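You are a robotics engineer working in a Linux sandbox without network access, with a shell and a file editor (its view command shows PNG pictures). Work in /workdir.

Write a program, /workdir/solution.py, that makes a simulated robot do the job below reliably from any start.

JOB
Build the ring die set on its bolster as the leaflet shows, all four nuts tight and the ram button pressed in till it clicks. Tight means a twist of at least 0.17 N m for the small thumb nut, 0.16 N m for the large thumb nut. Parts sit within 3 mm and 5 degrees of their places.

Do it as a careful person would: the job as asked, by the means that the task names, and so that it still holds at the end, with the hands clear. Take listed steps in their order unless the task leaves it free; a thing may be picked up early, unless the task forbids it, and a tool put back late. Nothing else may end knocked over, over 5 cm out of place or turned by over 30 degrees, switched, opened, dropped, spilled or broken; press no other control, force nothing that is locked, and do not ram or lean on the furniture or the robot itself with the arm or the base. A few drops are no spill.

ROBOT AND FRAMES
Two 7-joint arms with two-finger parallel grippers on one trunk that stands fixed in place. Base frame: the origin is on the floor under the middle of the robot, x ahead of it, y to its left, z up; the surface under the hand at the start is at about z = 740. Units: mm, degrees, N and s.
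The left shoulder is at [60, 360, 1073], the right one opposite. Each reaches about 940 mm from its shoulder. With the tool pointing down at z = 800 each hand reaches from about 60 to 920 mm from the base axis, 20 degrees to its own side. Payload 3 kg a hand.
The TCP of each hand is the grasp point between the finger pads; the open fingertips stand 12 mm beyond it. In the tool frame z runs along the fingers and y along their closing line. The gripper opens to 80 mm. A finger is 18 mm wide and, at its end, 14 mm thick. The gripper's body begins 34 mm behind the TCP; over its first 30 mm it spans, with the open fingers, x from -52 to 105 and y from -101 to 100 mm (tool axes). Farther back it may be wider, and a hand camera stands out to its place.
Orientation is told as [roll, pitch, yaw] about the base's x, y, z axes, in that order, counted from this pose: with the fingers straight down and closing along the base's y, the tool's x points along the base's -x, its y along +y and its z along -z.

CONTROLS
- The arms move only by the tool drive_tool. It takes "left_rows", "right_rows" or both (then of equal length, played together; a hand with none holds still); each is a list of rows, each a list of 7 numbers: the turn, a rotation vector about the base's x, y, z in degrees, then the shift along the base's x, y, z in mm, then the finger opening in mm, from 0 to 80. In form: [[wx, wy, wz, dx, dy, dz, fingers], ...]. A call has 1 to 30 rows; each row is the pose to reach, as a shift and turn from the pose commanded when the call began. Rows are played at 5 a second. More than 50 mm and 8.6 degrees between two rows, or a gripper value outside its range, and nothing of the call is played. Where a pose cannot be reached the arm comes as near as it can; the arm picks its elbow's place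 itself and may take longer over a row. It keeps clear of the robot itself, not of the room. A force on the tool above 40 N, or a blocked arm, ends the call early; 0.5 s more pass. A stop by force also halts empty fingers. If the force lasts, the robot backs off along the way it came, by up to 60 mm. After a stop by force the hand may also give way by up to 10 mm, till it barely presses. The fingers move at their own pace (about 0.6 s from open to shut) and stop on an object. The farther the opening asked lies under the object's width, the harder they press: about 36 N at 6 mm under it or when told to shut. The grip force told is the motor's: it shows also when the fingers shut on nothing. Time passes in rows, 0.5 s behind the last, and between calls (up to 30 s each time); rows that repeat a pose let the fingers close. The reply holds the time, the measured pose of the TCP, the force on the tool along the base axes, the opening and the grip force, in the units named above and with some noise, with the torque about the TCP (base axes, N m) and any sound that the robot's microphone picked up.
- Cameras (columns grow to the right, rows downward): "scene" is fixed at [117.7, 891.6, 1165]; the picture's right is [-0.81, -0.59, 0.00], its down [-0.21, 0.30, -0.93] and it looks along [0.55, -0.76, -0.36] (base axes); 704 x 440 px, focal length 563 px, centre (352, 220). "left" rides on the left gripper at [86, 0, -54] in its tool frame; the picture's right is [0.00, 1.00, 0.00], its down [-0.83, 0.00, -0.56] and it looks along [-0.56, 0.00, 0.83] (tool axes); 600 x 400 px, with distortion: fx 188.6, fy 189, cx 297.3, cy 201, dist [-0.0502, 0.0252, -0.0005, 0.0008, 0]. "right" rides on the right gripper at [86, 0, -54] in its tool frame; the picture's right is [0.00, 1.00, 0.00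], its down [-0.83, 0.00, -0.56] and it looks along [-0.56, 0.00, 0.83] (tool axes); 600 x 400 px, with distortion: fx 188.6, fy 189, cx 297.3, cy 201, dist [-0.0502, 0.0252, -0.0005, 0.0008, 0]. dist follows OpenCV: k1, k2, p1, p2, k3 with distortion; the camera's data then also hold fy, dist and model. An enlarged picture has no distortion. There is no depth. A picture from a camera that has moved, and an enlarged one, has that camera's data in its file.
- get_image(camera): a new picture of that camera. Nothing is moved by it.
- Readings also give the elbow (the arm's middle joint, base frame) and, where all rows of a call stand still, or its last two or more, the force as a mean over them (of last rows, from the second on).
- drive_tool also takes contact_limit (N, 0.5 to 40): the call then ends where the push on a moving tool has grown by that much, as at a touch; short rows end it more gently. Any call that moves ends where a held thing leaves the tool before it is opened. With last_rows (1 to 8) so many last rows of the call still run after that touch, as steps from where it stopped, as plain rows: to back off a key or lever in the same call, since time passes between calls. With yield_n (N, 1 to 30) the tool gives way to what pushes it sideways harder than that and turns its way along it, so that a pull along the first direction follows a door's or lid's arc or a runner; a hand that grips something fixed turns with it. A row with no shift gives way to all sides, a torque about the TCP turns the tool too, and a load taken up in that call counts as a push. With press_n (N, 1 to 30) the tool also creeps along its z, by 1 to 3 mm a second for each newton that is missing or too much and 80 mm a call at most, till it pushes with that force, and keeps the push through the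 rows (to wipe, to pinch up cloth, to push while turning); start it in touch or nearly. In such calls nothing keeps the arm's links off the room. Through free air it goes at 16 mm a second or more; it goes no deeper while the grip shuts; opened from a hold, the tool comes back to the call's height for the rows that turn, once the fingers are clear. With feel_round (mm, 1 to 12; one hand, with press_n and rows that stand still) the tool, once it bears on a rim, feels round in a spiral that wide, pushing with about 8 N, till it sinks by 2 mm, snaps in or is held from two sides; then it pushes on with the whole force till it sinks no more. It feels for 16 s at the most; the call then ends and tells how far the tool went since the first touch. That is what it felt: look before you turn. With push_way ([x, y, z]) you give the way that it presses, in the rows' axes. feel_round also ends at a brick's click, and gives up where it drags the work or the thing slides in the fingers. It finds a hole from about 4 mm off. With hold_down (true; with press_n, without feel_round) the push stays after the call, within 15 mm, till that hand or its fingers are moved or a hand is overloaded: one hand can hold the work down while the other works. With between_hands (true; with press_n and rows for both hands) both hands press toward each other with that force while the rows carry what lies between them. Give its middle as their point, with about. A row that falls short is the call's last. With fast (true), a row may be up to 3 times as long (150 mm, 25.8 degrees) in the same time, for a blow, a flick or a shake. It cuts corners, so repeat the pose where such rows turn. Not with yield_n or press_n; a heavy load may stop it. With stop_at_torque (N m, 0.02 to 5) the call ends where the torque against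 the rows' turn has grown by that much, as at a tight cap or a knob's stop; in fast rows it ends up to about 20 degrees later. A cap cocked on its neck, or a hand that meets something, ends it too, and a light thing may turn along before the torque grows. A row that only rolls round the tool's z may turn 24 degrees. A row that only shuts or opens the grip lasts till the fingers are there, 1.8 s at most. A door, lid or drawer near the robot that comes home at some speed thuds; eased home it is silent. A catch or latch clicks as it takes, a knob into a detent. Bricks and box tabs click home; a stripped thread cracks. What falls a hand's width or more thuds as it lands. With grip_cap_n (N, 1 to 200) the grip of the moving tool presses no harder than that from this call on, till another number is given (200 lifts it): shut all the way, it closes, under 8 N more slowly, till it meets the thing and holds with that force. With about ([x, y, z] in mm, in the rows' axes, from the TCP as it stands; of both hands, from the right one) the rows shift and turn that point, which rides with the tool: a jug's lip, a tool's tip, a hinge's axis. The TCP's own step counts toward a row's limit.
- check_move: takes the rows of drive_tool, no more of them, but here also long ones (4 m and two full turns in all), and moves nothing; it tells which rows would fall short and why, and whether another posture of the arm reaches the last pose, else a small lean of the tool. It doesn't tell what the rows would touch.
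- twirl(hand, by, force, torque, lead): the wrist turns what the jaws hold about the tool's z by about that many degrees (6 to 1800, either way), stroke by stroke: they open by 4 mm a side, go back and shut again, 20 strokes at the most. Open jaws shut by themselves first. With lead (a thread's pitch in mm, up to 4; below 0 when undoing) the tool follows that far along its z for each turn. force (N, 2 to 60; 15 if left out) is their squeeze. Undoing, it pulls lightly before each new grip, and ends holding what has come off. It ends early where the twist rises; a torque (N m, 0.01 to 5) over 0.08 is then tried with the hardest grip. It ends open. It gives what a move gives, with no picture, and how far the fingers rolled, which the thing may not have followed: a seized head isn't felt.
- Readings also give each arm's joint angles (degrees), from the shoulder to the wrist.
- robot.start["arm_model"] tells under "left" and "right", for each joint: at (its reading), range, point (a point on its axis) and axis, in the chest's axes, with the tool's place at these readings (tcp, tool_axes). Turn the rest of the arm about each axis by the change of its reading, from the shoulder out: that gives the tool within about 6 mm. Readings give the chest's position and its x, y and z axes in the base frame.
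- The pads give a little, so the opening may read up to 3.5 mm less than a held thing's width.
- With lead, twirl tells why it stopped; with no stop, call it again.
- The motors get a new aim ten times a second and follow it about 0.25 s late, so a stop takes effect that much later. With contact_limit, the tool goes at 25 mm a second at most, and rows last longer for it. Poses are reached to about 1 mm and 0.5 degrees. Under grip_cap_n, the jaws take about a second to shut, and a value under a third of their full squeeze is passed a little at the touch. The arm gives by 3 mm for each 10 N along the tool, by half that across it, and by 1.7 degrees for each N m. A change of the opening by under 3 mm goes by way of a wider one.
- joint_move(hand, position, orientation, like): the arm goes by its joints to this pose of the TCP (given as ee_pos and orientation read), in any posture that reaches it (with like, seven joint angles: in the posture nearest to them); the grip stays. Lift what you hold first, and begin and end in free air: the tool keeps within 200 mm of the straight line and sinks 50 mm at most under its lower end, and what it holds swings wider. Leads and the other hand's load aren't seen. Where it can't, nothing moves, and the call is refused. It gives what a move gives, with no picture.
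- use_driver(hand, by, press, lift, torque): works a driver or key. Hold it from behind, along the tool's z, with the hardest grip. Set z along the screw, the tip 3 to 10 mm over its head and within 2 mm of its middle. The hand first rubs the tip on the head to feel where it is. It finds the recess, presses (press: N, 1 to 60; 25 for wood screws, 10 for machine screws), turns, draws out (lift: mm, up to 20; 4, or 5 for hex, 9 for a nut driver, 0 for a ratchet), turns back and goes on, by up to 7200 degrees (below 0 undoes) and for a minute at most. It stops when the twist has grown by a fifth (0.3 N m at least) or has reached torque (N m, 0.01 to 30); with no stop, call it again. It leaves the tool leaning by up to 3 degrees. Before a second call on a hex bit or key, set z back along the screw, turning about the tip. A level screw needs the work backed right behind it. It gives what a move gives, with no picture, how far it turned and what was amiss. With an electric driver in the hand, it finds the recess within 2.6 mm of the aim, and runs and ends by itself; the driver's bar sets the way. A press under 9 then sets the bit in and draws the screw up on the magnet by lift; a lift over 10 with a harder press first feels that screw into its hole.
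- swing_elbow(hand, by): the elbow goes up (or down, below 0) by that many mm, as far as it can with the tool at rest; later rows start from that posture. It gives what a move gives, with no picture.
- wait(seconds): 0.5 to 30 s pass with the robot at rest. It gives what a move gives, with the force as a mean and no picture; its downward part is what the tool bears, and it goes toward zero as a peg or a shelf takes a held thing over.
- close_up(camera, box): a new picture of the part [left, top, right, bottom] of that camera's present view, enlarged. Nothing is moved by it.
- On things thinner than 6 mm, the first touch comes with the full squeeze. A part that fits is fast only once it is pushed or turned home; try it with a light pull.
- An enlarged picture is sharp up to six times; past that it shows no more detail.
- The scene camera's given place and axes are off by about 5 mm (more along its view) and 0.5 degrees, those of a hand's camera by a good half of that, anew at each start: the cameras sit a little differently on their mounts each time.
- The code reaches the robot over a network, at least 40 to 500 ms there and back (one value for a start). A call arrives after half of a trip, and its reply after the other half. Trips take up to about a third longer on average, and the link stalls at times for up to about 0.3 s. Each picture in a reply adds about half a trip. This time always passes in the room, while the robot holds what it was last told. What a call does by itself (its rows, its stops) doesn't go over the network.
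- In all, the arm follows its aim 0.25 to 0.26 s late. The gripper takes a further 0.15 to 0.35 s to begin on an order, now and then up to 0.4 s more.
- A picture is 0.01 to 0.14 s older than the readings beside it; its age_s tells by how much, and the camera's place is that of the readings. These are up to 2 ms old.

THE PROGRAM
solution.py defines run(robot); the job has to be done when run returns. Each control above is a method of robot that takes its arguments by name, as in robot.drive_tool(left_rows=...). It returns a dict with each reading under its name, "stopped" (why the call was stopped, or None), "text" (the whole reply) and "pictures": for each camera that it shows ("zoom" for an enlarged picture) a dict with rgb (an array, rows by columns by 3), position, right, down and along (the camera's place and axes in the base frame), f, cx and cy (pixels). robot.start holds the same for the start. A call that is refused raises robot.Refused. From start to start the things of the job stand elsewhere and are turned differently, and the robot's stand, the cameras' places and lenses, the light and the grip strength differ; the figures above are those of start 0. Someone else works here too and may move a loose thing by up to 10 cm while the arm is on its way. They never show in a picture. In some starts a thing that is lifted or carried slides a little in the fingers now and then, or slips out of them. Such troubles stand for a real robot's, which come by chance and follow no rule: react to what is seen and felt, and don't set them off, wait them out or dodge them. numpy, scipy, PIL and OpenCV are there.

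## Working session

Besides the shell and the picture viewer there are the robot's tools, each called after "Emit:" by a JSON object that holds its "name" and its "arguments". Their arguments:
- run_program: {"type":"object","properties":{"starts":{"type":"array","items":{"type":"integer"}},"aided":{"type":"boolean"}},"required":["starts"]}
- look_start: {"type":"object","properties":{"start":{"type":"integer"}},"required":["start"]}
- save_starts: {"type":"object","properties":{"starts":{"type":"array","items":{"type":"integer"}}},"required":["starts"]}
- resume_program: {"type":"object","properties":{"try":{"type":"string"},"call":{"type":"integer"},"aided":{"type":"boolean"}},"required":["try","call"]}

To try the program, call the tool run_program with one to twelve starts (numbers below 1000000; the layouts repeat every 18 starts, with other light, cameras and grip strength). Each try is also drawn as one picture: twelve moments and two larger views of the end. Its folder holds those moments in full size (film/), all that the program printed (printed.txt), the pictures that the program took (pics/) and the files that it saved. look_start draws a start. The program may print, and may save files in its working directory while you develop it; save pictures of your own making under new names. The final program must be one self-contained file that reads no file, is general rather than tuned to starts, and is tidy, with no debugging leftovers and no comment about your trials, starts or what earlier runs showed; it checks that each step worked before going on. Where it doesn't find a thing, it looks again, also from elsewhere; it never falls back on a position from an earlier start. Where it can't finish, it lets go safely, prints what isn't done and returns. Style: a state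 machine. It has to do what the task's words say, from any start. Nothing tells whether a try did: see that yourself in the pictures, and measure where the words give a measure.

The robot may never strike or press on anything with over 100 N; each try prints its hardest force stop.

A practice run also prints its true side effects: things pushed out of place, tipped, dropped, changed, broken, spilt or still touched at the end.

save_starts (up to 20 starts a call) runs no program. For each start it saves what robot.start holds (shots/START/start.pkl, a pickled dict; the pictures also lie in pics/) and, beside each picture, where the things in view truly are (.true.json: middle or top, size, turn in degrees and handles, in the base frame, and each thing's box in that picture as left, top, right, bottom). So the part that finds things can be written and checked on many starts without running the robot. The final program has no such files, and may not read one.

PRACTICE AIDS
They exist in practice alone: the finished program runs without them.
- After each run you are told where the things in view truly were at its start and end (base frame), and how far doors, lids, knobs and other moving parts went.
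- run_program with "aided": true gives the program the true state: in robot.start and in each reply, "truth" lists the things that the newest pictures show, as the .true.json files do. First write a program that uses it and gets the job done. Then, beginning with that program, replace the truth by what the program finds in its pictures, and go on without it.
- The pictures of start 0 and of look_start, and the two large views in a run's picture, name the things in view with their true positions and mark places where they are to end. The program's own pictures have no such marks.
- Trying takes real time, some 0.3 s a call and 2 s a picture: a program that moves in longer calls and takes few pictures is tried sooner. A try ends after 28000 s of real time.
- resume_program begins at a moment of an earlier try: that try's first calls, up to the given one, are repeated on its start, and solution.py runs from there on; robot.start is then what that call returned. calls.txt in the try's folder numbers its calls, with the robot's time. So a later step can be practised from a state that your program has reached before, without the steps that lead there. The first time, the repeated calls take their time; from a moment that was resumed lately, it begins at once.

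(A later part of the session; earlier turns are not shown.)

```bash
cd /workdir/dev; cat a_head.py b_shape.py c_vision.py
```

```text
"""Builds the ring die set on its bolster, in the order of the leaflet.

Lengths are in mm, angles in degrees, places in the robot's base frame.  Heights
called "level" count from the bench top.
"""
import heapq
import itertools
from collections import Counter, deque
from contextlib import suppress
from dataclasses import dataclass, replace
from enum import Enum, auto
from functools import cached_property

import cv2
import numpy as np
from scipy import fft, ndimage
from scipy.spatial.transform import Rotation

BENCH = 740.0
WORK_AREA = (260, -680), (1060, 780)
X, Y, UP = np.eye(3)


def turn(vector):
    """Rotation matrix of a rotation vector in degrees."""
    return Rotation.from_rotvec(np.asarray(vector, float), degrees=True).as_matrix()


def turn_vector(matrix):
    return Rotation.from_matrix(matrix).as_rotvec(degrees=True)


def unit(vector):
    return vector / max(np.linalg.norm(vector), 1e-9)


def heading(vector):
    return np.degrees(np.arctan2(vector[1], vector[0]))


def angle_between(a, b):
    return np.degrees(np.arccos(np.clip(unit(a) @ unit(b), -1, 1)))


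class Pose:
    """A rigid placement: axes R (as columns) and origin p."""

    def __init__(self, p=(0, 0, 0), R=np.eye(3)):
        self.p, self.R = np.array(p, float), np.array(R, float)

    def __call__(self, points):
        return np.asarray(points, float) @ self.R.T + self.p

    def __matmul__(self, other):
        return Pose(self(other.p), self.R @ other.R)

    def inverse(self):
        return Pose(-self.R.T @ self.p, self.R.T)

    def shifted(self, shift):
        return Pose(self.p + shift, self.R)

    def turned(self, vector, about):
        R = turn(vector)
        return Pose(about + R @ (self.p - about), R @ self.R)

    @property
    def axis(self):
        return self.R[:, 2]

    @property
    def tilt(self):
        return angle_between(self.axis, UP)

    @property
    def level(self):
        return self.p[2] - BENCH


def turn_between(pose, other):
    return np.linalg.norm(turn_vector(pose.R @ other.R.T))


def standing(x, y, level=0.0, yaw=0.0):
    return Pose((x, y, BENCH + level), turn(UP * yaw))


# ---------------------------------------------------------------- shapes

class Shape:
    """Upright cylinders (x, y, r, z0, z1), boxes (x, y, hx, hy, z0, z1) and rims of holes (x, y, r, z)."""

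    def __init__(self, cylinders=(), boxes=(), rims=()):
        self.cylinders, self.boxes, self.rims = list(cylinders), list(boxes), list(rims)
        blocks = np.array([(x, y, r, r, z0, z1) for x, y, r, z0, z1 in self.cylinders] + self.boxes, float)
        self.bounds = np.array([np.c_[blocks[:, :2] - blocks[:, 2:4], blocks[:, 4]].min(0),
                                np.c_[blocks[:, :2] + blocks[:, 2:4], blocks[:, 5]].max(0)])
        self.height = self.bounds[1, 2]
        self.radius = max([np.hypot(x, y) + r for x, y, r, *_ in self.cylinders]
                          + [np.hypot(abs(x) + hx, abs(y) + hy) for x, y, hx, hy, *_ in self.boxes])

    def sharp_edges(self, spacing):
        """Points and tangents of the edges that do not depend on the viewpoint."""
        circles = self.rims + [(x, y, r, z) for x, y, r, *ends in self.cylinders for z in ends]
        pieces = [circle_points(*c, spacing) for c in circles]
        for x, y, hx, hy, *ends in self.boxes:
            corners = [(x + hx, y + hy), (x - hx, y + hy), (x - hx, y - hy), (x + hx, y - hy)]
            pieces += [line_points((*corners[i - 1], z), (*corners[i], z), spacing)
                       for i in range(4) for z in ends]
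        return [np.vstack(column) for column in zip(*pieces)]

    def edges(self, eye, spacing):
        """Points and tangents of all edges and outlines that can be seen from eye."""
        pieces = [self.sharp_edges(spacing)]
        for x, y, r, z0, z1 in self.cylinders:
            offset = eye[:2] - (x, y)
            if np.linalg.norm(offset) > r:
                spread = np.arccos(r / np.linalg.norm(offset))
                for a in np.radians(heading(offset)) + np.array([spread, -spread]):
                    foot = (x + r * np.cos(a), y + r * np.sin(a))
                    pieces.append(line_points((*foot, z0), (*foot, z1), spacing))
        points, tangents = (np.vstack(column) for column in zip(*pieces))
        seen = ~self.hides(eye, points)
        return points[seen], tangents[seen]

    def hides(self, eye, points, grow=-0.15):
        """Which of the points lie behind this shape as seen from eye."""
        ray = eye - points
        ray[np.abs(ray) < 1e-9] = 1e-9

        def slab(axis, low, high):
            a, b = ((bound - points[:, axis]) / ray[:, axis] for bound in (low - grow, high + grow))
            return np.minimum(a, b), np.maximum(a, b)

        def crosses(*spans):
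            enter, leave = zip(*spans)
            return np.maximum(np.max(enter, 0), 0) < np.minimum(np.min(leave, 0), 1)

        hidden = np.zeros(len(points), bool)
        for x, y, r, z0, z1 in self.cylinders:
            q = points[:, :2] - (x, y)
            a, b = (ray[:, :2] ** 2).sum(1), (q * ray[:, :2]).sum(1)
            root = np.sqrt(np.maximum(b * b - a * ((q * q).sum(1) - (r + grow) ** 2), 0))
            hidden |= crosses(((-b - root) / a, (-b + root) / a), slab(2, z0, z1))
        for x, y, hx, hy, z0, z1 in self.boxes:
            hidden |= crosses(slab(0, x - hx, x + hx), slab(1, y - hy, y + hy), slab(2, z0, z1))
        return hidden

    def surface(self, spacing):
        """Points spread over the outside of the shape, its edges and corners included."""
        def steps(low, high):
            return np.linspace(low, high, int(np.ceil((high - low) / spacing)) + 1)

        pieces = []
        for x, y, r, z0, z1 in self.cylinders:
            rings = [(r, z) for z in steps(z0, z1)] + [(q, z) for q in steps(0, r)[:-1] for z in (z0, z1)]
            pieces += [circle_points(x, y, *ring, spacing)[0] for ring in rings]
        for x, y, hx, hy, z0, z1 in self.boxes:
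            block = np.stack(np.meshgrid(steps(x - hx, x + hx), steps(y - hy, y + hy), steps(z0, z1)), -1)
            shell = np.ones(block.shape[:3], bool)
            shell[1:-1, 1:-1, 1:-1] = False
            pieces.append(block[shell])
        points = np.vstack(pieces)
        return points[np.abs(self.distance(points)) < 0.01]

    @cached_property
    def skin(self):
        return self.surface(4)

    @cached_property
    def core(self):
        """Points well inside the material."""
        across = np.arange(-self.radius, self.radius, max(2, self.radius / 15))
        points = np.stack(np.meshgrid(across, across, np.arange(2, self.height + 2, 2.5)), -1).reshape(-1, 3)
        return points[self.distance(points) < -1]

    @cached_property
    def middle(self):
        """The centre of mass."""
        if self.boxes:
            return UP * self.boxes[0][5] / 2
        bore = self.rims[0][2] if self.rims else 0
        _, _, r, z0, z1 = np.transpose(self.cylinders)
        return UP * np.average((z0 + z1) / 2, weights=(r ** 2 - bore ** 2) * (z1 - z0))

    @cached_property
    def settles(self):
        """For each whole degree of tilt, the tilt at which the shape comes to rest when it is let go."""
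        if self.boxes:
            return np.where(np.arange(181) < 90, 0, 180)
        tilts = np.radians(np.arange(181))
        heights = np.max([r * np.sin(tilts) + (self.middle[2] - z) * np.cos(tilts)
                          for _, _, r, *ends in self.cylinders for z in ends], axis=0)
        downhill = np.array([max(0, t - 1) + np.argmin(heights[max(0, t - 1):t + 2]) for t in range(181)])
        for _ in range(8):
            downhill = downhill[downhill]
        return downhill

    def grounded(self, axes):
        """The pose with these axes in which the shape touches the bench with its middle over the origin."""
        return Pose(np.r_[-(axes @ self.middle)[:2], BENCH - (self.skin @ axes[2]).min()], axes)

    def distance(self, points):
        """Distance of each point from the shape, below zero inside."""
        nearest = np.full(len(points), np.inf)
        px, py, pz = points.T
        gaps = [(np.hypot(px - x, py - y) - r, np.maximum(z0 - pz, pz - z1))
                for x, y, r, z0, z1 in self.cylinders]
        gaps += [(np.abs(px - x) - hx, np.abs(py - y) - hy, np.maximum(z0 - pz, pz - z1))
                 for x, y, hx, hy, z0, z1 in self.boxes]
        for gap in map(np.array, gaps):
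            outside = np.sqrt((np.maximum(gap, 0) ** 2).sum(0))
            nearest = np.minimum(nearest, outside + np.minimum(gap.max(0), 0))
        for x, y, r in {rim[:3] for rim in self.rims}:
            nearest = np.maximum(nearest, r - np.hypot(px - x, py - y))
        return nearest


def circle_points(x, y, r, z, spacing):
    a = np.linspace(0, 2 * np.pi, max(12, int(2 * np.pi * r / spacing)), endpoint=False)
    return (np.c_[x + r * np.cos(a), y + r * np.sin(a), np.full(len(a), z)],
            np.c_[-np.sin(a), np.cos(a), np.zeros(len(a))])


def line_points(start, end, spacing):
    start, end = np.array(start, float), np.array(end, float)
    count = max(1, int(np.linalg.norm(end - start) / spacing))
    share = (np.arange(count)[:, None] + 0.5) / count
    return start + share * (end - start), np.tile(unit(end - start), (count, 1))


# ---------------------------------------------------------------- seeing

FAINT_EDGE = 4.0
EDGE_DOUBT = 0.25
INDEPENDENT_EDGES = 12


class View:
    """An enlarged picture from a hand's camera."""

    def __init__(self, picture, arm):
        self.arm = arm
        self.rgb = picture["rgb"]
        self.focal = picture["f"]
        self.centre = np.array([picture["cx"], picture["cy"]]) - 0.5
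        self.reported, self.reading = camera_pose(picture), arm.pose
        self.fingers = Thing(finger_shape(arm.gap), self.tool)
        smooth = cv2.GaussianBlur(self.rgb.astype(np.float32), (0, 0), 0.8)
        self.tones = 100 * np.log(smooth + 40)

    @property
    def camera(self):
        return self.reported.shifted(-self.arm.camera_bias) @ self.arm.mount_error

    @property
    def tool(self):
        return self.reported.shifted(-self.arm.camera_bias) @ self.arm.mount.inverse()

    def project(self, points):
        local = self.camera.inverse()(points)
        return local[..., :2] / np.maximum(local[..., 2:], 1.0) * self.focal + self.centre

    def inside(self, pixels, margin=3):
        return ((pixels > margin) & (pixels < np.array(self.rgb.shape[1::-1]) - 1 - margin)).all(-1)

    def sees(self, points, screens=(), margin=3):
        """Which of the points are in the picture and not behind one of the screens."""
        seen = self.inside(self.project(points), margin)
        for screen in screens if seen.any() else ():
            seen &= ~screen.hides(self.camera.p, points)
        return seen

    def sample(self, pixels):
        pixels = pixels.astype(np.float32)
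        return cv2.remap(self.tones, pixels[..., 0], pixels[..., 1], cv2.INTER_LINEAR,
                         borderMode=cv2.BORDER_REPLICATE)

    def plan(self, grid, level):
        """The picture laid out on a level plane, and the mask of what it covers."""
        camera = self.camera
        lens = np.array([[self.focal, 0, self.centre[0]], [0, self.focal, self.centre[1]], [0, 0, 1]])
        cell_to_ray = np.c_[X * grid.step, Y * grid.step, np.r_[grid.low, BENCH + level] - camera.p]
        warp = dict(M=lens @ camera.R.T @ cell_to_ray, dsize=grid.size,
                    flags=cv2.INTER_LINEAR | cv2.WARP_INVERSE_MAP)
        blur = 0.45 * grid.step * self.focal / max(60.0, camera.p[2] - BENCH - level)
        tones = cv2.GaussianBlur(self.tones, (0, 0), blur) if blur > 0.9 else self.tones
        covered = cv2.warpPerspective(np.ones(tones.shape[:2], np.uint8), **warp)
        return (cv2.warpPerspective(tones, borderMode=cv2.BORDER_REPLICATE, **warp),
                cv2.erode(covered, np.ones((5, 5), np.uint8)).astype(np.float32))


def edge_phase(tangents):
    return np.exp(2j * np.arctan2(-tangents[:, 0], tangents[:, 1]))


class Grid:
    """A rectangle of the bench, cut into square cells; keeps the edge maps made for it."""

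    def __init__(self, views, low, high, step):
        self.views, self.low, self.high, self.step = views, np.array(low, float), np.array(high, float), step
        self.size = tuple(fft.next_fast_len(int(n)) for n in (self.high - self.low) / step)
        self.spectra = {}

    def edge_spectrum(self, level):
        """Spectrum of the edges on a level plane: strength 0..1, phase twice their direction."""
        if level not in self.spectra:
            total, count = 0, 0.5
            for view in self.views:
                tones, covered = view.plan(self, level)
                gx, gy = (cv2.Sobel(tones, -1, *order, scale=1 / 8) for order in ((1, 0), (0, 1)))
                xx, yy, xy = (np.einsum("ijk,ijk->ij", a, b) for a, b in ((gx, gx), (gy, gy), (gx, gy)))
                total = total + covered * (xx - yy + 2j * xy) / (xx + yy + FAINT_EDGE ** 2)
                count = count + covered
            self.spectra[level] = fft.fft2((total / count).astype(np.complex64))
        return self.spectra[level]

    def match(self, outline, yaw):
        """For each cell, how well the edges agree with a level outline standing there."""
        points, tangents = (v @ turn(UP * yaw).T for v in outline)
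        phase = edge_phase(tangents)
        cells = np.round(points[:, :2] / self.step).astype(int) % self.size
        spectrum = 0
        for level in np.unique(points[:, 2]):
            here = points[:, 2] == level
            stamp = np.zeros(self.size[::-1], np.complex64)
            np.add.at(stamp, (cells[here, 1], cells[here, 0]), phase[here])
            spectrum = spectrum + self.edge_spectrum(level) * np.conj(fft.fft2(stamp))
        return fft.ifft2(spectrum).real / len(points)

    def best_places(self, shape, count, rest=standing(0, 0), yaws=None):
        """The likeliest poses of a shape: its pose at rest, turned about the upright and shifted."""
        lying = 1 < rest.tilt < 179
        if yaws is None:
            yaws = np.arange(0, 360 if lying else 180 if shape.boxes else 1, 3.0 if shape.boxes else 10.0)
        points, tangents = shape.edges(rest.inverse()(1e5 * UP), self.step / 2)
        points, tangents = rest(points) - BENCH * UP, tangents @ rest.R.T
        on_top = ~shape.hides(rest.inverse()(1e5 * UP), rest.inverse()(points + (BENCH + 0.5) * UP), grow=0.1)
        if lying:
            points[:, 2] = 4 * np.round(points[:, 2] / 4)
            on_top = np.abs(tangents[:, 2]) < 0.7
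        outline = points[on_top].round(2), tangents[on_top]
        best, best_yaw = np.full(self.size[::-1], -np.inf), np.zeros(self.size[::-1])
        for yaw in yaws:
            score = self.match(outline, yaw)
            best_yaw[score > best] = yaw
            best = np.maximum(best, score)
        apart = int(max(12, shape.radius / 2) / self.step) | 1
        rows, columns = np.nonzero(best == ndimage.maximum_filter(best, apart))
        order = np.argsort(-best[rows, columns])[:count]
        return [Pose((*(self.low + self.step * np.array([c, r])), 0), turn(UP * best_yaw[r, c])) @ rest
                for r, c in zip(rows[order], columns[order])]

    def best_perches(self, shape, attitudes, highest, things):
        """The likeliest poses of a shape at any height, in any of the attitudes and outside the things."""
        def spectrum(points, values):
            stamp = np.zeros(edges.shape, np.complex64)
            np.add.at(stamp, tuple((np.round(points[:, ::-1] / self.step).astype(int) % edges.shape).T), values)
            return np.conj(fft.fftn(stamp)) / len(points)

        levels = self.step * np.arange(fft.next_fast_len(int((highest + 40) / self.step)))
        edges = fft.fft([self.edge_spectrum(level) for level in levels], axis=0)
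        places = np.r_[self.low, BENCH] + self.step * np.indices(edges.shape).reshape(3, -1).T[:, ::-1]
        taken = np.zeros(len(places), np.float32) + np.any([thing.distance(places) < -1 for thing in things], 0)
        taken, found = fft.fftn(taken.reshape(edges.shape)), []
        for axes in attitudes:
            points, tangents = shape.edges(1e5 * axes[2], self.step / 2)
            points, tangents = (points - shape.middle) @ axes.T, tangents @ axes.T
            flat = np.abs(tangents[:, 2]) < 0.7
            score = fft.ifftn(edges * spectrum(points[flat], edge_phase(tangents[flat]))
                              - 2 * taken * spectrum((shape.core - shape.middle) @ axes.T, 1)).real[levels < highest]
            found.append((score.max(), Pose(places[score.argmax()] - axes @ shape.middle, axes)))
        return [pose for _, pose in sorted(found, key=lambda entry: -entry[0])]


class EdgeMatch:
    """The edges of a posed shape, matched to those in one view within reach (mm)."""

    def __init__(self, view, shape, pose, reach, screens=()):
        camera = view.camera
        scale = view.focal / np.linalg.norm(pose.p - camera.p)
        points, tangents = shape.edges(pose.inverse()(camera.p), np.clip(2.5 / scale, 0.8, 3.0))
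        points, tangents = pose(points), tangents @ pose.R.T
        usable = view.sees(points, (view.fingers, *screens))
        self.share = usable.mean() if len(usable) else 0.0
        points, tangents = points[usable], tangents[usable]
        pixels = view.project(points)
        self.count = len(points)
        self.offset, self.weight, self.support = np.zeros(0), np.zeros(0), 0.0
        self.by_pose = self.by_camera = np.zeros((0, 6))
        if not self.count:
            return
        along = view.project(points + 0.1 * tangents) - pixels
        normal = np.c_[-along[:, 1], along[:, 0]] / np.maximum(np.hypot(*along.T), 1e-9)[:, None]
        span = max(1.5, reach * scale)
        self.offset, strength = self.nearest_edges(view, pixels, normal, span)
        self.weight = strength / (1 + (self.offset / max(0.6, span / 3)) ** 2)
        self.weight *= INDEPENDENT_EDGES * self.share / self.count / max(0.55, EDGE_DOUBT * scale) ** 2
        self.support = float(np.mean(strength * (np.abs(self.offset) < max(1.0, 0.6 * scale))))
        local = camera.inverse()(points)
        slope = np.c_[normal, -(normal * local[:, :2]).sum(1) / local[:, 2]] * view.focal / local[:, 2:]
        in_base = slope @ camera.R.T
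        self.by_pose = np.c_[in_base, np.radians(np.cross(points - pose.p, in_base))]
        self.by_camera = -np.c_[slope, np.radians(np.cross(local, slope))]

    @staticmethod
    def nearest_edges(view, pixels, normal, span):
        """Offset (pixels, along the normal) and strength (0..1) of the best edge near each pixel."""
        steps = np.arange(-np.ceil(span) - 1, np.ceil(span) + 1.1, 0.5)
        line = pixels[:, None] + normal[:, None] * steps[:, None]
        side = np.c_[normal[:, 1], -normal[:, 0]][:, None]
        left, middle, right = (view.sample(line + k * side) for k in (-1, 0, 1))
        profile = (left + middle + right) / 3
        across = np.linalg.norm(profile[:, 2:] - profile[:, :-2], axis=2)
        lengthwise = np.linalg.norm(right - left, axis=2)[:, 2:-2] / 2
        before, here, after = across[:, :-2], across[:, 1:-1], across[:, 2:]
        steps = steps[2:-2]
        strength = ((here >= before) & (here > after)) * here ** 2 / (
            here ** 2 + FAINT_EDGE ** 2 + 4 * lengthwise ** 2)
        pick = np.arange(len(pixels)), np.argmax(strength * here ** 0.25 * np.exp(-(steps / span) ** 2), 1)
        bend = np.minimum(before[pick] - 2 * here[pick] + after[pick], -1e-6)
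        return steps[pick[1]] + np.clip(0.25 * (before[pick] - after[pick]) / bend, -0.5, 0.5), strength[pick]


def solve_weighted(slopes, offsets, weights, moved, spread):
    """One least-squares step that also pulls what has moved so far back, by its expected spread."""
    pull = 1 / np.asarray(spread, float) ** 2
    weighted = slopes * weights[:, None]
    return np.linalg.solve(weighted.T @ slopes + np.diag(pull), weighted.T @ offsets - pull * moved)


def fit(views, shape, pose, spread, screens=(), reaches=(3, 2, 1.5, 1, 0.7, 0.7)):
    """Fits a shape to the views.  Spread: how freely it may shift and turn along the base's axes.

    Returns its pose and the share of its edges that the views bear out.
    """
    moved, support = np.zeros(6), 0.0
    for reach in reaches:
        matches = [m for m in (EdgeMatch(v, shape, pose, reach, screens) for v in views) if m.share > 0.3]
        if not matches:
            return pose, 0.0
        support = np.average([m.support for m in matches], weights=[m.share for m in matches])
        step = solve_weighted(np.vstack([m.by_pose for m in matches]), np.hstack([m.offset for m in matches]),
                              np.hstack([m.weight for m in matches]), moved, np.maximum(spread, 1e-4))
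        moved += step
        pose = pose.turned(step[3:], pose.p).shifted(step[:3])
    return pose, support


def calibrate(views, shape, pose):
    """Finds how each camera really sits on its hand, from views of one shape.  Returns the shape's pose."""
    arms = list(dict.fromkeys(view.arm for view in views))
    for arm in arms:
        own = [view for view in views if view.arm is arm]
        slopes = np.vstack([np.c_[np.eye(3), view.reading.R] for view in own])
        offsets = np.hstack([view.reported.p - view.reading(arm.mount.p) for view in own])
        found = solve_weighted(slopes, offsets, np.full(len(offsets), 25.0), np.zeros(6), [0.6] * 6)
        arm.camera_bias, arm.mount = found[:3], arm.mount.shifted(found[3:])
    moved = np.zeros(6 + 6 * len(arms))
    spread = [9, 9, 0.3, 0.01, 0.01, 5] + [3, 3, 3, 0.3, 0.3, 0.3] * len(arms)
    for reach in np.geomspace(9, 0.7, 16):
        matches = [(view.arm, EdgeMatch(view, shape, pose, reach)) for view in views]
        slopes = [np.hstack([m.by_pose] + [m.by_camera * (arm is other) for other in arms]) for arm, m in matches]
        step = solve_weighted(np.vstack(slopes), np.hstack([m.offset for _, m in matches]),
                              np.hstack([m.weight for _, m in matches]), moved, spread)
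        moved += step
        pose = pose.turned(step[3:6], pose.p).shifted(step[:3])
        for arm, change in zip(arms, step[6:].reshape(-1, 6)):
            arm.mount_error = arm.mount_error @ Pose(change[:3], turn(change[3:]))
    return standing(*pose.p[:2], yaw=heading(pose.R[:, 0]))
```

```bash
cd /workdir/dev; cat d_arm.py e_parts.py
```

```text
# ---------------------------------------------------------------- the arms

FINGERS_DOWN = np.diag([-1.0, 1.0, -1.0])
WIDE_OPEN = 80.0
SHUT = 0.0
SURVEY_LEVEL = 326.0


class Trouble(Exception):
    """The job cannot go on."""


class Slipped(Exception):
    """What a hand held has left its fingers."""


class FellShort(Exception):
    """A hand did not get to the pose given as the argument."""


def tool_pose(place, yaw=0.0, lean=(0, 0, 0)):
    """Pose of a tool that is turned by yaw and then leant by a rotation vector."""
    return Pose(place, turn(lean) @ turn(UP * yaw) @ FINGERS_DOWN)


def leant_tool(yaw, lean):
    """A tool at the origin that leans about its closing line; forward, which lifts the camera, is positive."""
    return tool_pose((0, 0, 0), yaw, turn(UP * yaw) @ Y * -lean)


def lean_of(tool):
    return unit(np.cross(-UP, tool.axis)) * angle_between(-UP, tool.axis)


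def camera_pose(picture):
    axes = np.c_[picture["right"], picture["down"], picture["along"]]
    return Pose(picture["position"], Rotation.from_matrix(axes).as_matrix())


def row_poses(start, goal):
    """The poses that lead from start to goal in steps that each fit into one row."""
    swing, shift = turn_vector(goal.R @ start.R.T), goal.p - start.p
    rolls = np.linalg.norm(np.cross(swing, start.axis)) < 0.01 and np.linalg.norm(shift) < 0.01
    count = int(max(np.linalg.norm(shift) / 49, np.linalg.norm(swing) / (23 if rolls else 8.4))) + 1
    return [start.turned(swing * n / count, start.p).shifted(shift * n / count) for n in range(1, count + 1)]


class Arm:
    """One arm with its gripper and camera.  Pose is where the tool reads to be, aim where it was sent."""

    def __init__(self, robot, side):
        self.robot, self.side = robot, side
        self.sign = 1 if side == "left" else -1
        self.shoulder = np.add(robot.start["chest position"], robot.start["arm_model"][side]["point"][0])
        self.home = tool_pose((660, 540 * self.sign, BENCH + SURVEY_LEVEL))
        self.heard = ""
        self.note(robot.start)
        self.easy_posture = self.joints
        self.aim, self.doubt, self.opening = self.pose, 1.0, WIDE_OPEN
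        self.lens = robot.start["pictures"][side]
        self.mount = self.pose.inverse() @ camera_pose(self.lens)
        self.camera_bias, self.mount_error = np.zeros(3), Pose()

    def note(self, reply):
        read = {key[len(self.side) + 1:]: value for key, value in reply.items() if key.startswith(self.side)}
        axes = Rotation.from_euler("xyz", read["orientation"], degrees=True).as_matrix()
        self.pose = Pose(read["ee_pos"], axes @ FINGERS_DOWN)
        self.force = np.array(read.get("mean force", read["ft_force"]))
        self.twist = read["moment"][2]
        self.gap = read["finger_gap"]
        self.joints = np.array(read["joint angles"])
        self.heard += str(reply.get("heard", ""))
        self.reply = reply  #D
        noted(self, reply)  #D

    # ---- reach

    def bearing(self, place):
        return heading(place - self.shoulder)

    def wrist_turn(self, tool):
        """How far the last joint stands from the middle of its range."""
        yaw = heading((turn(-lean_of(tool)) @ tool.R @ FINGERS_DOWN)[:, 0])
        return (yaw - self.bearing(tool.p) + 45 * self.sign + 180) % 360 - 180

    def yaw(self, tool):
        return self.wrist_turn(tool) + self.bearing(tool.p) - 45 * self.sign

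    def wrist(self, tool):
        flange = tool.p - 207 * tool.axis
        outward = flange - self.shoulder
        return flange - 88 * unit(outward - (outward @ tool.axis) * tool.axis)

    def stretch(self, tool):
        return np.linalg.norm(self.wrist(tool) - self.shoulder)

    def reaches(self, tool):
        return self.sign * tool.p[1] > -270 and 250 < self.stretch(tool) < 718 and abs(self.wrist_turn(tool)) < 142

    def confirms(self, tool):
        """Whether the robot agrees that a leaning or far pose can be reached from above."""
        if tool.tilt > 172 and self.stretch(tool) < 700:
            return True
        poses = self.line(self.aim, tool.shifted(45 * UP))[-29:] + [tool]
        text = self.robot.check_move(**{self.side + "_rows": [self.row(pose, self.opening) for pose in poses]})["text"]
        if "every row" not in text: log("unconfirmed", self.side, tool.p, "yaw", self.yaw(tool), "lean", lean_of(tool), len(poses), self.joints, text[:250])  #D
        return "every row is in reach" in text or "the other arm" in text

    @property
    def wound_up(self):
        """Whether the shoulder's joints have turned against each other so far that they cut the reach."""
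        return np.abs(self.joints[[0, 2]]).max() > 90

    def is_at(self, tool, within):
        return np.linalg.norm(self.pose.p - tool.p) < within and turn_between(self.pose, tool) < within

    # ---- moving

    def line(self, start, goal, step=45.0):
        """Poses that lead straight from start to goal, easing in and out."""
        first, last = (np.r_[t.p, self.yaw(t), lean_of(t)] for t in (start, goal))
        change = last - first
        rows = max(np.linalg.norm(change[:3]) / step, (abs(change[3]) + np.linalg.norm(change[4:])) / 8, 1)
        paces = np.ones(int(np.ceil(rows)) + (rows > 2))
        paces[[0, -1]] = 0.5
        between = first + np.outer(np.cumsum(paces) / paces.sum(), change)
        return [tool_pose(q[:3], q[3], q[4:]) for q in between]

    def route(self, *goals, step=45.0):
        return [pose for start, goal in zip((self.aim, *goals), goals) for pose in self.line(start, goal, step)]

    def row(self, pose, opening):
        return [float(v) for v in (*turn_vector(pose.R @ self.aim.R.T), *(pose.p - self.aim.p), opening)]

    def drive(self, poses, openings=None, **options):
        """Plays poses and finger openings as rows.  Returns why it was stopped, or None."""
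        openings = np.broadcast_to(self.opening if openings is None else openings, len(poses))
        todo = list(zip(poses, np.minimum(openings, WIDE_OPEN)))
        while todo:
            rows, last = [], self.aim
            while todo and len(rows) < 30 and np.linalg.norm(rows[-1][:3] if rows else 0) < 150:
                pose, self.opening = todo[0]
                steps = row_poses(last, pose)
                if len(steps) == 1:
                    del todo[0]
                last = steps[0]
                rows.append(self.row(last, self.opening))
            reply = self.robot.drive_tool(**{self.side + "_rows": rows}, **options)
            self.note(reply)
            if reply["stopped"]:
                self.lose_track()
                if "left the tool" in reply["stopped"]:
                    raise Slipped
                return reply["stopped"]
            self.aim = last
            self.keep_track()
        return None

    def lose_track(self):
        self.aim, self.doubt = self.pose, 2.0

    def keep_track(self):
        """The readings scatter about the commanded pose; in free air they refine what is known of it."""
        miss = self.pose.p - self.aim.p
        if np.linalg.norm(self.force[:2]) > 4 or not -9 < self.force[2] < 4:
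            return
        if np.linalg.norm(miss) > 5:
            self.lose_track()
            return
        share = self.doubt / (self.doubt + 1)
        self.aim = self.aim.turned(share * turn_vector(self.pose.R @ self.aim.R.T), self.aim.p).shifted(share * miss)
        self.doubt = self.doubt * (1 - share) + 0.005

    def go(self, *goals, opening=None, step=45.0, **options):
        return self.drive(self.route(*goals, step=step) + [goals[-1]], opening, **options)

    def unwind(self):
        """Goes back to an easy posture, with the tool at home."""
        with suppress(self.robot.Refused):
            self.note(self.robot.joint_move(hand=self.side, position=self.home.p.tolist(), orientation=[0, 0, 0],
                                            like=self.easy_posture.tolist()))
            self.lose_track()
        log("UNWOUND", self.side, self.joints, self.pose.p, self.reply["text"][:150])  #D

    def rise(self, height, step=20.0):
        return self.go(self.aim.shifted(height * UP), step=step)

    def set_fingers(self, opening):
        self.drive([self.aim] * 3, opening)

    def press(self, force, rows=3, **options):
        """Pushes along the fingers, where the tool stands."""
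        self.drive([self.aim] * rows, press_n=force, **options)
        self.lose_track()

    # ---- looking

    def picture(self, box):
        reply = self.robot.close_up(camera=self.side, box=[int(round(v)) for v in box])
        return View(reply["pictures"]["zoom"], self)

    def look(self, points):
        """An enlarged picture that takes in the points."""
        local = (self.pose @ self.mount).inverse()(points)
        ray = local[:, :2] / np.maximum(local[:, 2:], 20)
        ray *= 1 + self.lens["dist"][0] * np.minimum((ray ** 2).sum(1, keepdims=True), 1) / 2
        pixels = ray * self.lens["f"] + (self.lens["cx"], self.lens["cy"])
        whole = np.array(self.lens["rgb"].shape[1::-1])
        half = whole * np.clip(np.max((np.ptp(pixels, axis=0) + 12) / whole), 1 / 6, 1) / 2
        middle = np.clip((pixels.min(0) + pixels.max(0)) / 2, half, whole - half)
        return self.picture([*(middle - half), *(middle + half)])

    def facing(self, target, distance, yaw, lean):
        """Tool pose whose camera sees the target from that distance."""
        tool = leant_tool(yaw, lean)
        return tool.shifted(target - (tool @ self.mount)(distance * unit(np.array([0, -0.15, 1]))))


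# ---------------------------------------------------------------- the die set

def turned_part(*steps, bore=0.0):
    """A round part of (radius, top) steps from the foot up."""
    feet = [0.0] + [top for _, top in steps]
    return Shape([(0, 0, r, foot, top) for (r, top), foot in zip(steps, feet)],
                 rims=[(0, 0, bore, z) for z in (0, feet[-1]) if bore])


def plate(length, width, height, *holes):
    """A flat part with (place, radius) holes along its length."""
    return Shape(boxes=[(0, 0, length / 2, width / 2, 0, height)],
                 rims=[(x, 0, r, height) for x, r in holes])


CENTRE = [(0, 0)]
STUDS = [(46, 0), (-46, 0)]
POSTS = [(0, 58), (0, -58)]
BOLSTER_PLATE = (0, 0, 68, 85, 0, 20)
BOLSTER = Shape(
    [(*at, *size) for at in POSTS for size in ((8, 20, 121), (3.85, 121, 141.5))]
    + [(*at, *size) for at in STUDS for size in ((8.8, 20, 38), (2.8, 38, 61))],
    [BOLSTER_PLATE, (0, 96, 12, 11, 0, 8), (0, -96, 12, 11, 0, 8)], [(0, 0, 11.6, 20)])
LEAFLET = Shape(boxes=[(150, 0, 150, 210, -1, 0)])
LEAFLET_STAND = Pose((0, 0, 5.5), turn(-60.5 * Y))
LEAFLET_FOOT = Shape(boxes=[(90, 0, 90, 210, 0, 6)])


@dataclass(eq=False)
class Kind:
    """A kind of part, with the way it is held and where it goes."""
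    name: str
    shape: Shape
    colour: str
    seats: list = ()            # places on the bolster
    level: float = 0.0          # of its foot when it sits there
    entry: float = 0.0          # level of the top of what it goes onto
    grip_floor: float = 0.0     # height over its foot down to which the fingers reach
    grip_shift: float = 0.0     # of the grasp point toward the camera's side
    yaw: float = 0.0
    pitch: float = 0.0          # of its thread

    @cached_property
    def reversible(self):
        return len(self.shape.cylinders) < 2

    @cached_property
    def rests(self):
        """The poses in which it can rest on the bench, the upright one first."""
        return [self.shape.grounded(turn(Y * tilt)) for tilt in np.unique(self.shape.settles)
                if tilt < 180 or not self.reversible]

    @cached_property
    def attitudes(self):
        """The ways in which it may be turned when it leans on something or hangs on a pin."""
        if self.shape.boxes:
            ways = itertools.product(range(0, 180, 6), range(-40, 41, 10), (0, -20, 20, -40, 40, -70, 70))
        else:
            ways = ((yaw, tilt, 0) for tilt in range(0, 91 if self.reversible else 181, 15)
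                    for yaw in np.linspace(0, 360, 1 + int(23 * np.sin(np.radians(tilt))), endpoint=False))
        return Rotation.from_euler("ZYX", list(ways), degrees=True).as_matrix()


ROD = Kind("core rod", turned_part((11.2, 7.6), (5, 79)), "steel", CENTRE, 13, 20, 48)
PAD = Kind("pressure pad", turned_part((16.9, 10), bore=6.9), "green", CENTRE, 20, 93, 2.5)
LOWER_PUNCH = Kind("lower punch", turned_part((15, 8), (7.9, 50), bore=5.7), "steel", CENTRE, 30, 93, 34)
STRAP = Kind("clamp strap", plate(120, 34, 8, (-46, 4.2), (0, 9), (46, 4.2)), "black", CENTRE, 38, 93, 2, -36)
SMALL_NUT = Kind("small thumb nut", turned_part((7.4, 5.5), (12, 15.2), bore=3.4), "white", STUDS, 46, 61, 6,
                 pitch=1.0)
SPRING = Kind("die spring", turned_part((14, 42), bore=9.7), "red", POSTS, 20, 141.5, 30)
BUSH = Kind("guide bush", turned_part((14.8, 5), (11.3, 16.6), bore=8.7), "brass", POSTS, 62, 141.5, 7.5)
DIE_PLATE = Kind("die plate", plate(152, 54, 12, (-58, 12.2), (0, 17.7), (58, 12.2)), "steel",
                 CENTRE, 67, 141.5, 2.5, 6, 90)
RING_DIE = Kind("ring die", turned_part((16.8, 12), (20.9, 23.7), bore=9.7), "black", CENTRE, 67, 93, 14.5)
COLLAR = Kind("stop collar", turned_part((15, 35), bore=9.7), "black", POSTS, 78.7, 141.5, 22)
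TOP_PLATE = Kind("top plate", plate(152, 44, 10, (-58, 8.7), (0, 8.7), (58, 8.7)), "blue",
                 CENTRE, 113.6, 141.5, 2.5, 0, 90)
LARGE_NUT = Kind("large thumb nut", turned_part((9.8, 5.5), (15.4, 15.2), bore=4.5), "brass", POSTS, 123.6, 141.5, 6,
                 pitch=1.25)
UPPER_PUNCH = Kind("upper punch", turned_part((8, 37), (14, 49), bore=6.4), "steel", CENTRE, 86.6, 124, 39)
BUTTON = Kind("ram button", turned_part((6, 8.4), (12.6, 20.2)), "black", CENTRE, 127.2, 136, 11)
HOLDER = Kind("holder", plate(120, 48, 28.4, (-34, 8.7), (34, 8.7)), "steel")
SOCKETS = [Pose((x, 0, 20)) for x in (-34, 34)]
LEAFLET_ORDER = [ROD, PAD, LOWER_PUNCH, STRAP, SMALL_NUT, SPRING, BUSH, DIE_PLATE, RING_DIE, COLLAR,
                 TOP_PLATE, LARGE_NUT, UPPER_PUNCH, BUTTON]
```

```bash
cd /workdir/dev; cat f_find.py
```

```text
# ---------------------------------------------------------------- finding things

# How freely a fit may shift and turn a thing.
ON_BENCH = [6, 6, 0, 0, 0, 8]
LEANING = [6, 6, 5, 6, 6, 8]
ON_PIN = [0.8, 0.8, 3, 0.5, 0.5, 0.5]
IN_FINGERS = [0.3, 0.3, 3, 1.5, 1.5, 0.3]
LONG_FIT = 6, 5, 4, 3, 2.5, 2, 1.5, 1, 1
# Red less green, blue less green and brightness, each against the bench top around the part.
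COLOURS = {"steel": (-15, 18, 0), "black": (-17, 22, -50), "white": (-16, 19, 43), "green": (-67, -13, 5),
           "red": (43, 13, -56), "brass": (3, -24, -30), "blue": (-52, 58, -15)}
# Scores from which a match is worth a closer look, counts as seen, as seen for sure, and leaves no doubt.
HINTED, SEEN, SURE, PLAIN = 0.15, 0.33, 0.45, 0.6


@dataclass(eq=False)
class Thing:
    """A part where it was last seen, or something else that is in the way."""
    shape: Shape
    pose: Pose
    kind: Kind = None
    score: float = 1.0
    views: list = ()    # from nearby, if it had to be searched for

    @property
    def middle(self):
        return self.pose(self.shape.middle)

    @property
    def top(self):
        return self.bounds()[1][2] - BENCH

    @property
    def lying(self):
        return 1 < self.pose.tilt < 179

    @property
    def tall(self):
        return self.top > 55

    def distance(self, points):
        return self.shape.distance(self.pose.inverse()(points))

    def bounds(self):
        corners = self.pose(list(itertools.product(*self.shape.bounds.T)))
        return corners.min(0), corners.max(0)

    def hides(self, eye, points):
        back = self.pose.inverse()
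        return self.shape.hides(back(eye), back(points), grow=0.6)

    def overlaps(self, other):
        if {self.kind, other.kind} == {HOLDER, BUTTON}:
            return False
        return (np.linalg.norm(self.pose.p - other.pose.p) < self.shape.radius + other.shape.radius + 80
                and any(np.sum(b.distance(a.pose(a.shape.core)) < 0) > 0.03 * len(a.shape.core)
                        for a, b in ((self, other), (other, self))))

    def reversed(self):
        """The same part in the same place with its other end up."""
        return replace(self, pose=self.pose @ Pose(UP * self.shape.height, turn(180 * X)))


def off_colour(views, thing, colour, screens=()):
    """How far a thing's colour is from the one named; up to 1 is a match."""
    def tone(view, points):
        return np.median(view.sample(view.project(points)[None])[0], 0)

    core = thing.pose(thing.shape.core)
    rings = [circle_points(*thing.middle[:2], thing.shape.radius + gap, BENCH, 6)[0] for gap in (25, 100)]
    samples = []
    for view in views:
        benches = (ring[view.sees(ring, screens)] for ring in rings)
        own, bench = core[view.sees(core)], next((points for points in benches if len(points) > 4), None)
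        if len(own) > 0.6 * len(core) and bench is not None:
            red, green, blue = tone(view, own) - tone(view, bench)
            samples.append((red - green, blue - green, green))
    if not samples:
        return 1.0
    return np.linalg.norm((np.median(samples, 0) - COLOURS[colour]) / (16, 16, 50))


def showing(views, thing, screens=()):
    """The views that show the middle of a thing or, if that is hidden by a pin, most of what is round it."""
    middle = thing.middle + 8 * UP
    ring = circle_points(*middle[:2], thing.shape.radius, middle[2], np.inf)[0]
    return [view for view in views
            if view.sees(middle[None], screens, -15)[0] or view.sees(ring, screens, -15).mean() > 0.5]


def takes_in(views, thing):
    return any(view.sees(thing.pose(thing.shape.skin)).mean() > 0.7 for view in views)


def screening(things, part):
    """Those of the things that are tall or near enough to hide some of the part."""
    return [thing for thing in things if thing.distance(part.middle[None])[0] < thing.top + part.shape.radius]


def rate(views, guess, others, spread=ON_BENCH):
    """The guessed part as it best fits the views nearby, with a score for its edges and its colour."""
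    screens = screening(others, guess)
    views = showing(views, guess, screens)
    reaches = LONG_FIT if spread is LEANING else (4, 2.5, 1.5, 1)
    pose, support = fit(views, guess.shape, guess.pose, spread, screens, reaches)
    seen = replace(guess, pose=pose)
    seen.score = (support - 0.25 * max(0.0, off_colour(views, seen, guess.kind.colour, screens) - 1)
                  - 0.08 * (spread is LEANING))
    return seen


def has_gone(views, part, others):
    """Whether the views show the part's place without the part."""
    views = showing(views, part, screening(others, part))
    return takes_in(views, part) and rate(views, part, others).score < 0.25


def find_on_pin(views, kind, seat, others):
    """The part at whatever height it is best seen between its seat and the top of its pin."""
    screens = screening(others, Thing(kind.shape, seat))
    rises = np.arange(0, kind.entry + 2 - kind.level, 2.5)
    fits = [fit(views, kind.shape, seat.shifted(rise * UP), ON_PIN, screens, (2, 1.5, 1, 0.7)) for rise in rises]
    pose, support = max(fits, key=lambda result: result[1] + 0.05 * (result[0].level < kind.level + 2))
    return Thing(kind.shape, pose, kind, support)


def find_cocked(views, kind, seat, others):
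    """The part as it is best seen when taken to sit off centre or to hang askew on its pin."""
    screens = screening(others, Thing(kind.shape, seat))
    starts = (seat.turned(turn(UP * way) @ seat.R[:, 1] * 14, seat(kind.shape.middle)).shifted(rise * UP)
              for way in range(0, 360, 180 if kind.shape.boxes else 60)
              for rise in np.arange(4, kind.entry + 8 - kind.level, 6))
    pose, support = max((fit(views, kind.shape, start, LEANING, screens, LONG_FIT) for start in (seat, *starts)),
                        key=lambda result: result[1])
    return Thing(kind.shape, pose, kind, support, views)


def find_in_hand(view, shape, hold, screens):
    """A held part's pose in the tool's frame, also if it has slid or swung far, or None."""
    def tried(drop, swing):
        guess = view.tool @ hold.turned(swing * Y, np.zeros(3)).shifted(drop * UP)
        return fit([view], shape, guess, IN_FINGERS, screens, reaches=(4, 3, 2, 1, 0.7, 0.7))

    pose, support = tried(0, 0)
    if 0 < support < 0.6:
        far = max(itertools.starmap(tried, itertools.product(range(0, 25, 4), (0, -6, 6, -14, 14, -24, 24))),
                  key=lambda result: result[1])
        if far[1] > max(SURE, support + 0.12):
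            pose, support = far
    log("in hand", support, (view.tool.inverse() @ pose).p - hold.p, turn_between(pose, view.tool @ hold))  #D
    return view.tool.inverse() @ pose if support > SEEN else None


def within(grid, things):
    return [thing for thing in things
            if (thing.bounds()[0][:2] < grid.high).all() and (thing.bounds()[1][:2] > grid.low).all()]


def floors(grid, known):
    """(level, thing) of the flat tops within the grid on which a fallen part may lie."""
    return [(round(thing.pose.level + thing.shape.boxes[0][5]), thing) for thing in within(grid, known)
            if thing.shape.boxes and thing.pose.tilt < 5]


def guesses(grid, kind, rests, tops, known, count):
    """Likely places of a part in each of the resting poses, on the bench and on the flat tops."""
    for rest, (level, floor) in itertools.product(rests, [(0, None), *tops]):
        places = grid.best_places(kind.shape, 100, rest.shifted(level * UP))
        free = (thing for thing in (Thing(kind.shape, pose, kind) for pose in places)
                if (floor is None or floor.distance(np.array([[*thing.middle[:2], BENCH + level]]))[0] < 8)
                and not any(thing.overlaps(other) for other in known) and takes_in(grid.views, thing))
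        yield from itertools.islice(free, count if floor is None else 1)


def perched(grid, kind, known):
    """Guesses for a part that leans on something, hangs on a pin or lies across things."""
    near = within(grid, known)
    highest = min(BOLSTER.height, max((thing.top for thing in near), default=0) + 10)
    coarse = Grid(grid.views, grid.low, grid.high, 3 if kind.shape.boxes else 2)
    tried = []
    for pose in coarse.best_perches(kind.shape, kind.attitudes, highest, near) if near else ():
        guess = Thing(kind.shape, pose, kind)
        if sum(np.linalg.norm(guess.middle - other.middle) < 20 for other in tried) < 3 and takes_in(grid.views, guess):
            tried.append(guess)
        if len(tried) == 40:
            break
    return tried


def could_rest(part, views, known):
    """Whether a leaning match is seen from two sides and touches the bench or a known thing, but is not inside it."""
    skin = part.pose(part.shape.skin)
    return (len(showing(views, part, screening(known, part))) > 1 and not any(map(part.overlaps, known))
            and min(clearance(skin, known), skin[:, 2].min() - BENCH) < 3)


def sightings_of(grid, kind, known, count, fallen, leaning):
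    """Matches for a kind of part: upright on the bench or, if it may have fallen, any way up on anything."""
    rests, tops = (kind.rests, floors(grid, known)) if fallen and kind is not HOLDER else (kind.rests[:1], [])
    sightings = [rate(grid.views, guess, known) for guess in guesses(grid, kind, rests, tops, known, 5 + count)]
    if leaning and not any(thing.score > PLAIN for thing in sightings):
        refits = [rate(grid.views, start, known, LEANING) for start in (*sightings, *perched(grid, kind, known))]
        sightings += [thing for thing in refits if thing.score > SURE and could_rest(thing, grid.views, known)]
    return sightings


def find_parts(grid, wanted, known, fallen=False, leaning=False, least=SEEN):
    """The best matches for the wanted kinds (a Counter), clear of the known things."""
    sightings = [thing for kind, count in wanted.items()
                 for thing in sightings_of(grid, kind, known, count, fallen, leaning)]
    holders = sorted((thing for thing in known + sightings if thing.kind is HOLDER), key=lambda thing: -thing.score)
    if wanted[BUTTON] and holders:
        sightings += [rate(grid.views, Thing(BUTTON.shape, holders[0].pose @ socket, BUTTON), known)
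                      for socket in SOCKETS]
    found = []
    for sighting in sorted(sightings, key=lambda thing: -thing.score):
        lacking = wanted[sighting.kind] > sum(thing.kind is sighting.kind for thing in found)
        if lacking and sighting.score > least and not any(map(sighting.overlaps, found)):
            found.append(sighting)
    return found


def find_bolster(views):
    """Its pose and how well it is borne out.  Each camera is taken alone, as they do not agree yet."""
    results = []
    for arm in dict.fromkeys(view.arm for view in views):
        own = [view for view in views if view.arm is arm]
        for guess in Grid(own, *WORK_AREA, 4).best_places(Shape(boxes=[BOLSTER_PLATE]), 8):
            pose, support = fit(showing(own, Thing(BOLSTER, guess)), BOLSTER, guess, ON_BENCH, reaches=(8, 6, 4, 3, 2))
            results.append((pose, support - 0.25 * max(0.0, off_colour(own, Thing(BOLSTER, pose), "black") - 1)))
    pose, support = max(results, key=lambda result: result[1])
    return standing(*pose.p[:2], yaw=(heading(pose.R[:, 0]) + 90) % 180 - 90), support


def find_leaflet(views, bolster):
    """The card's pose and how well it is borne out."""
    x, _, top = LEAFLET_STAND((300, 0, 0))
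    rails = Shape(boxes=[(0, 0, 0.5, 210, 0, LEAFLET_STAND.p[2]), (x, 0, 0.5, 210, top - 1, top)])
    grid = Grid(views, bolster.p[:2] + (60, -500), bolster.p[:2] + (560, 500), 3)
    return max((fit(views, LEAFLET, guess @ LEAFLET_STAND, [9, 30, 1, 0, 0.5, 5],
                    reaches=(30, 20, 12, 8, 5, 3, 2))
                for guess in grid.best_places(rails, 10, yaws=np.arange(-30, 31, 1.0))),
               key=lambda result: result[1])
```

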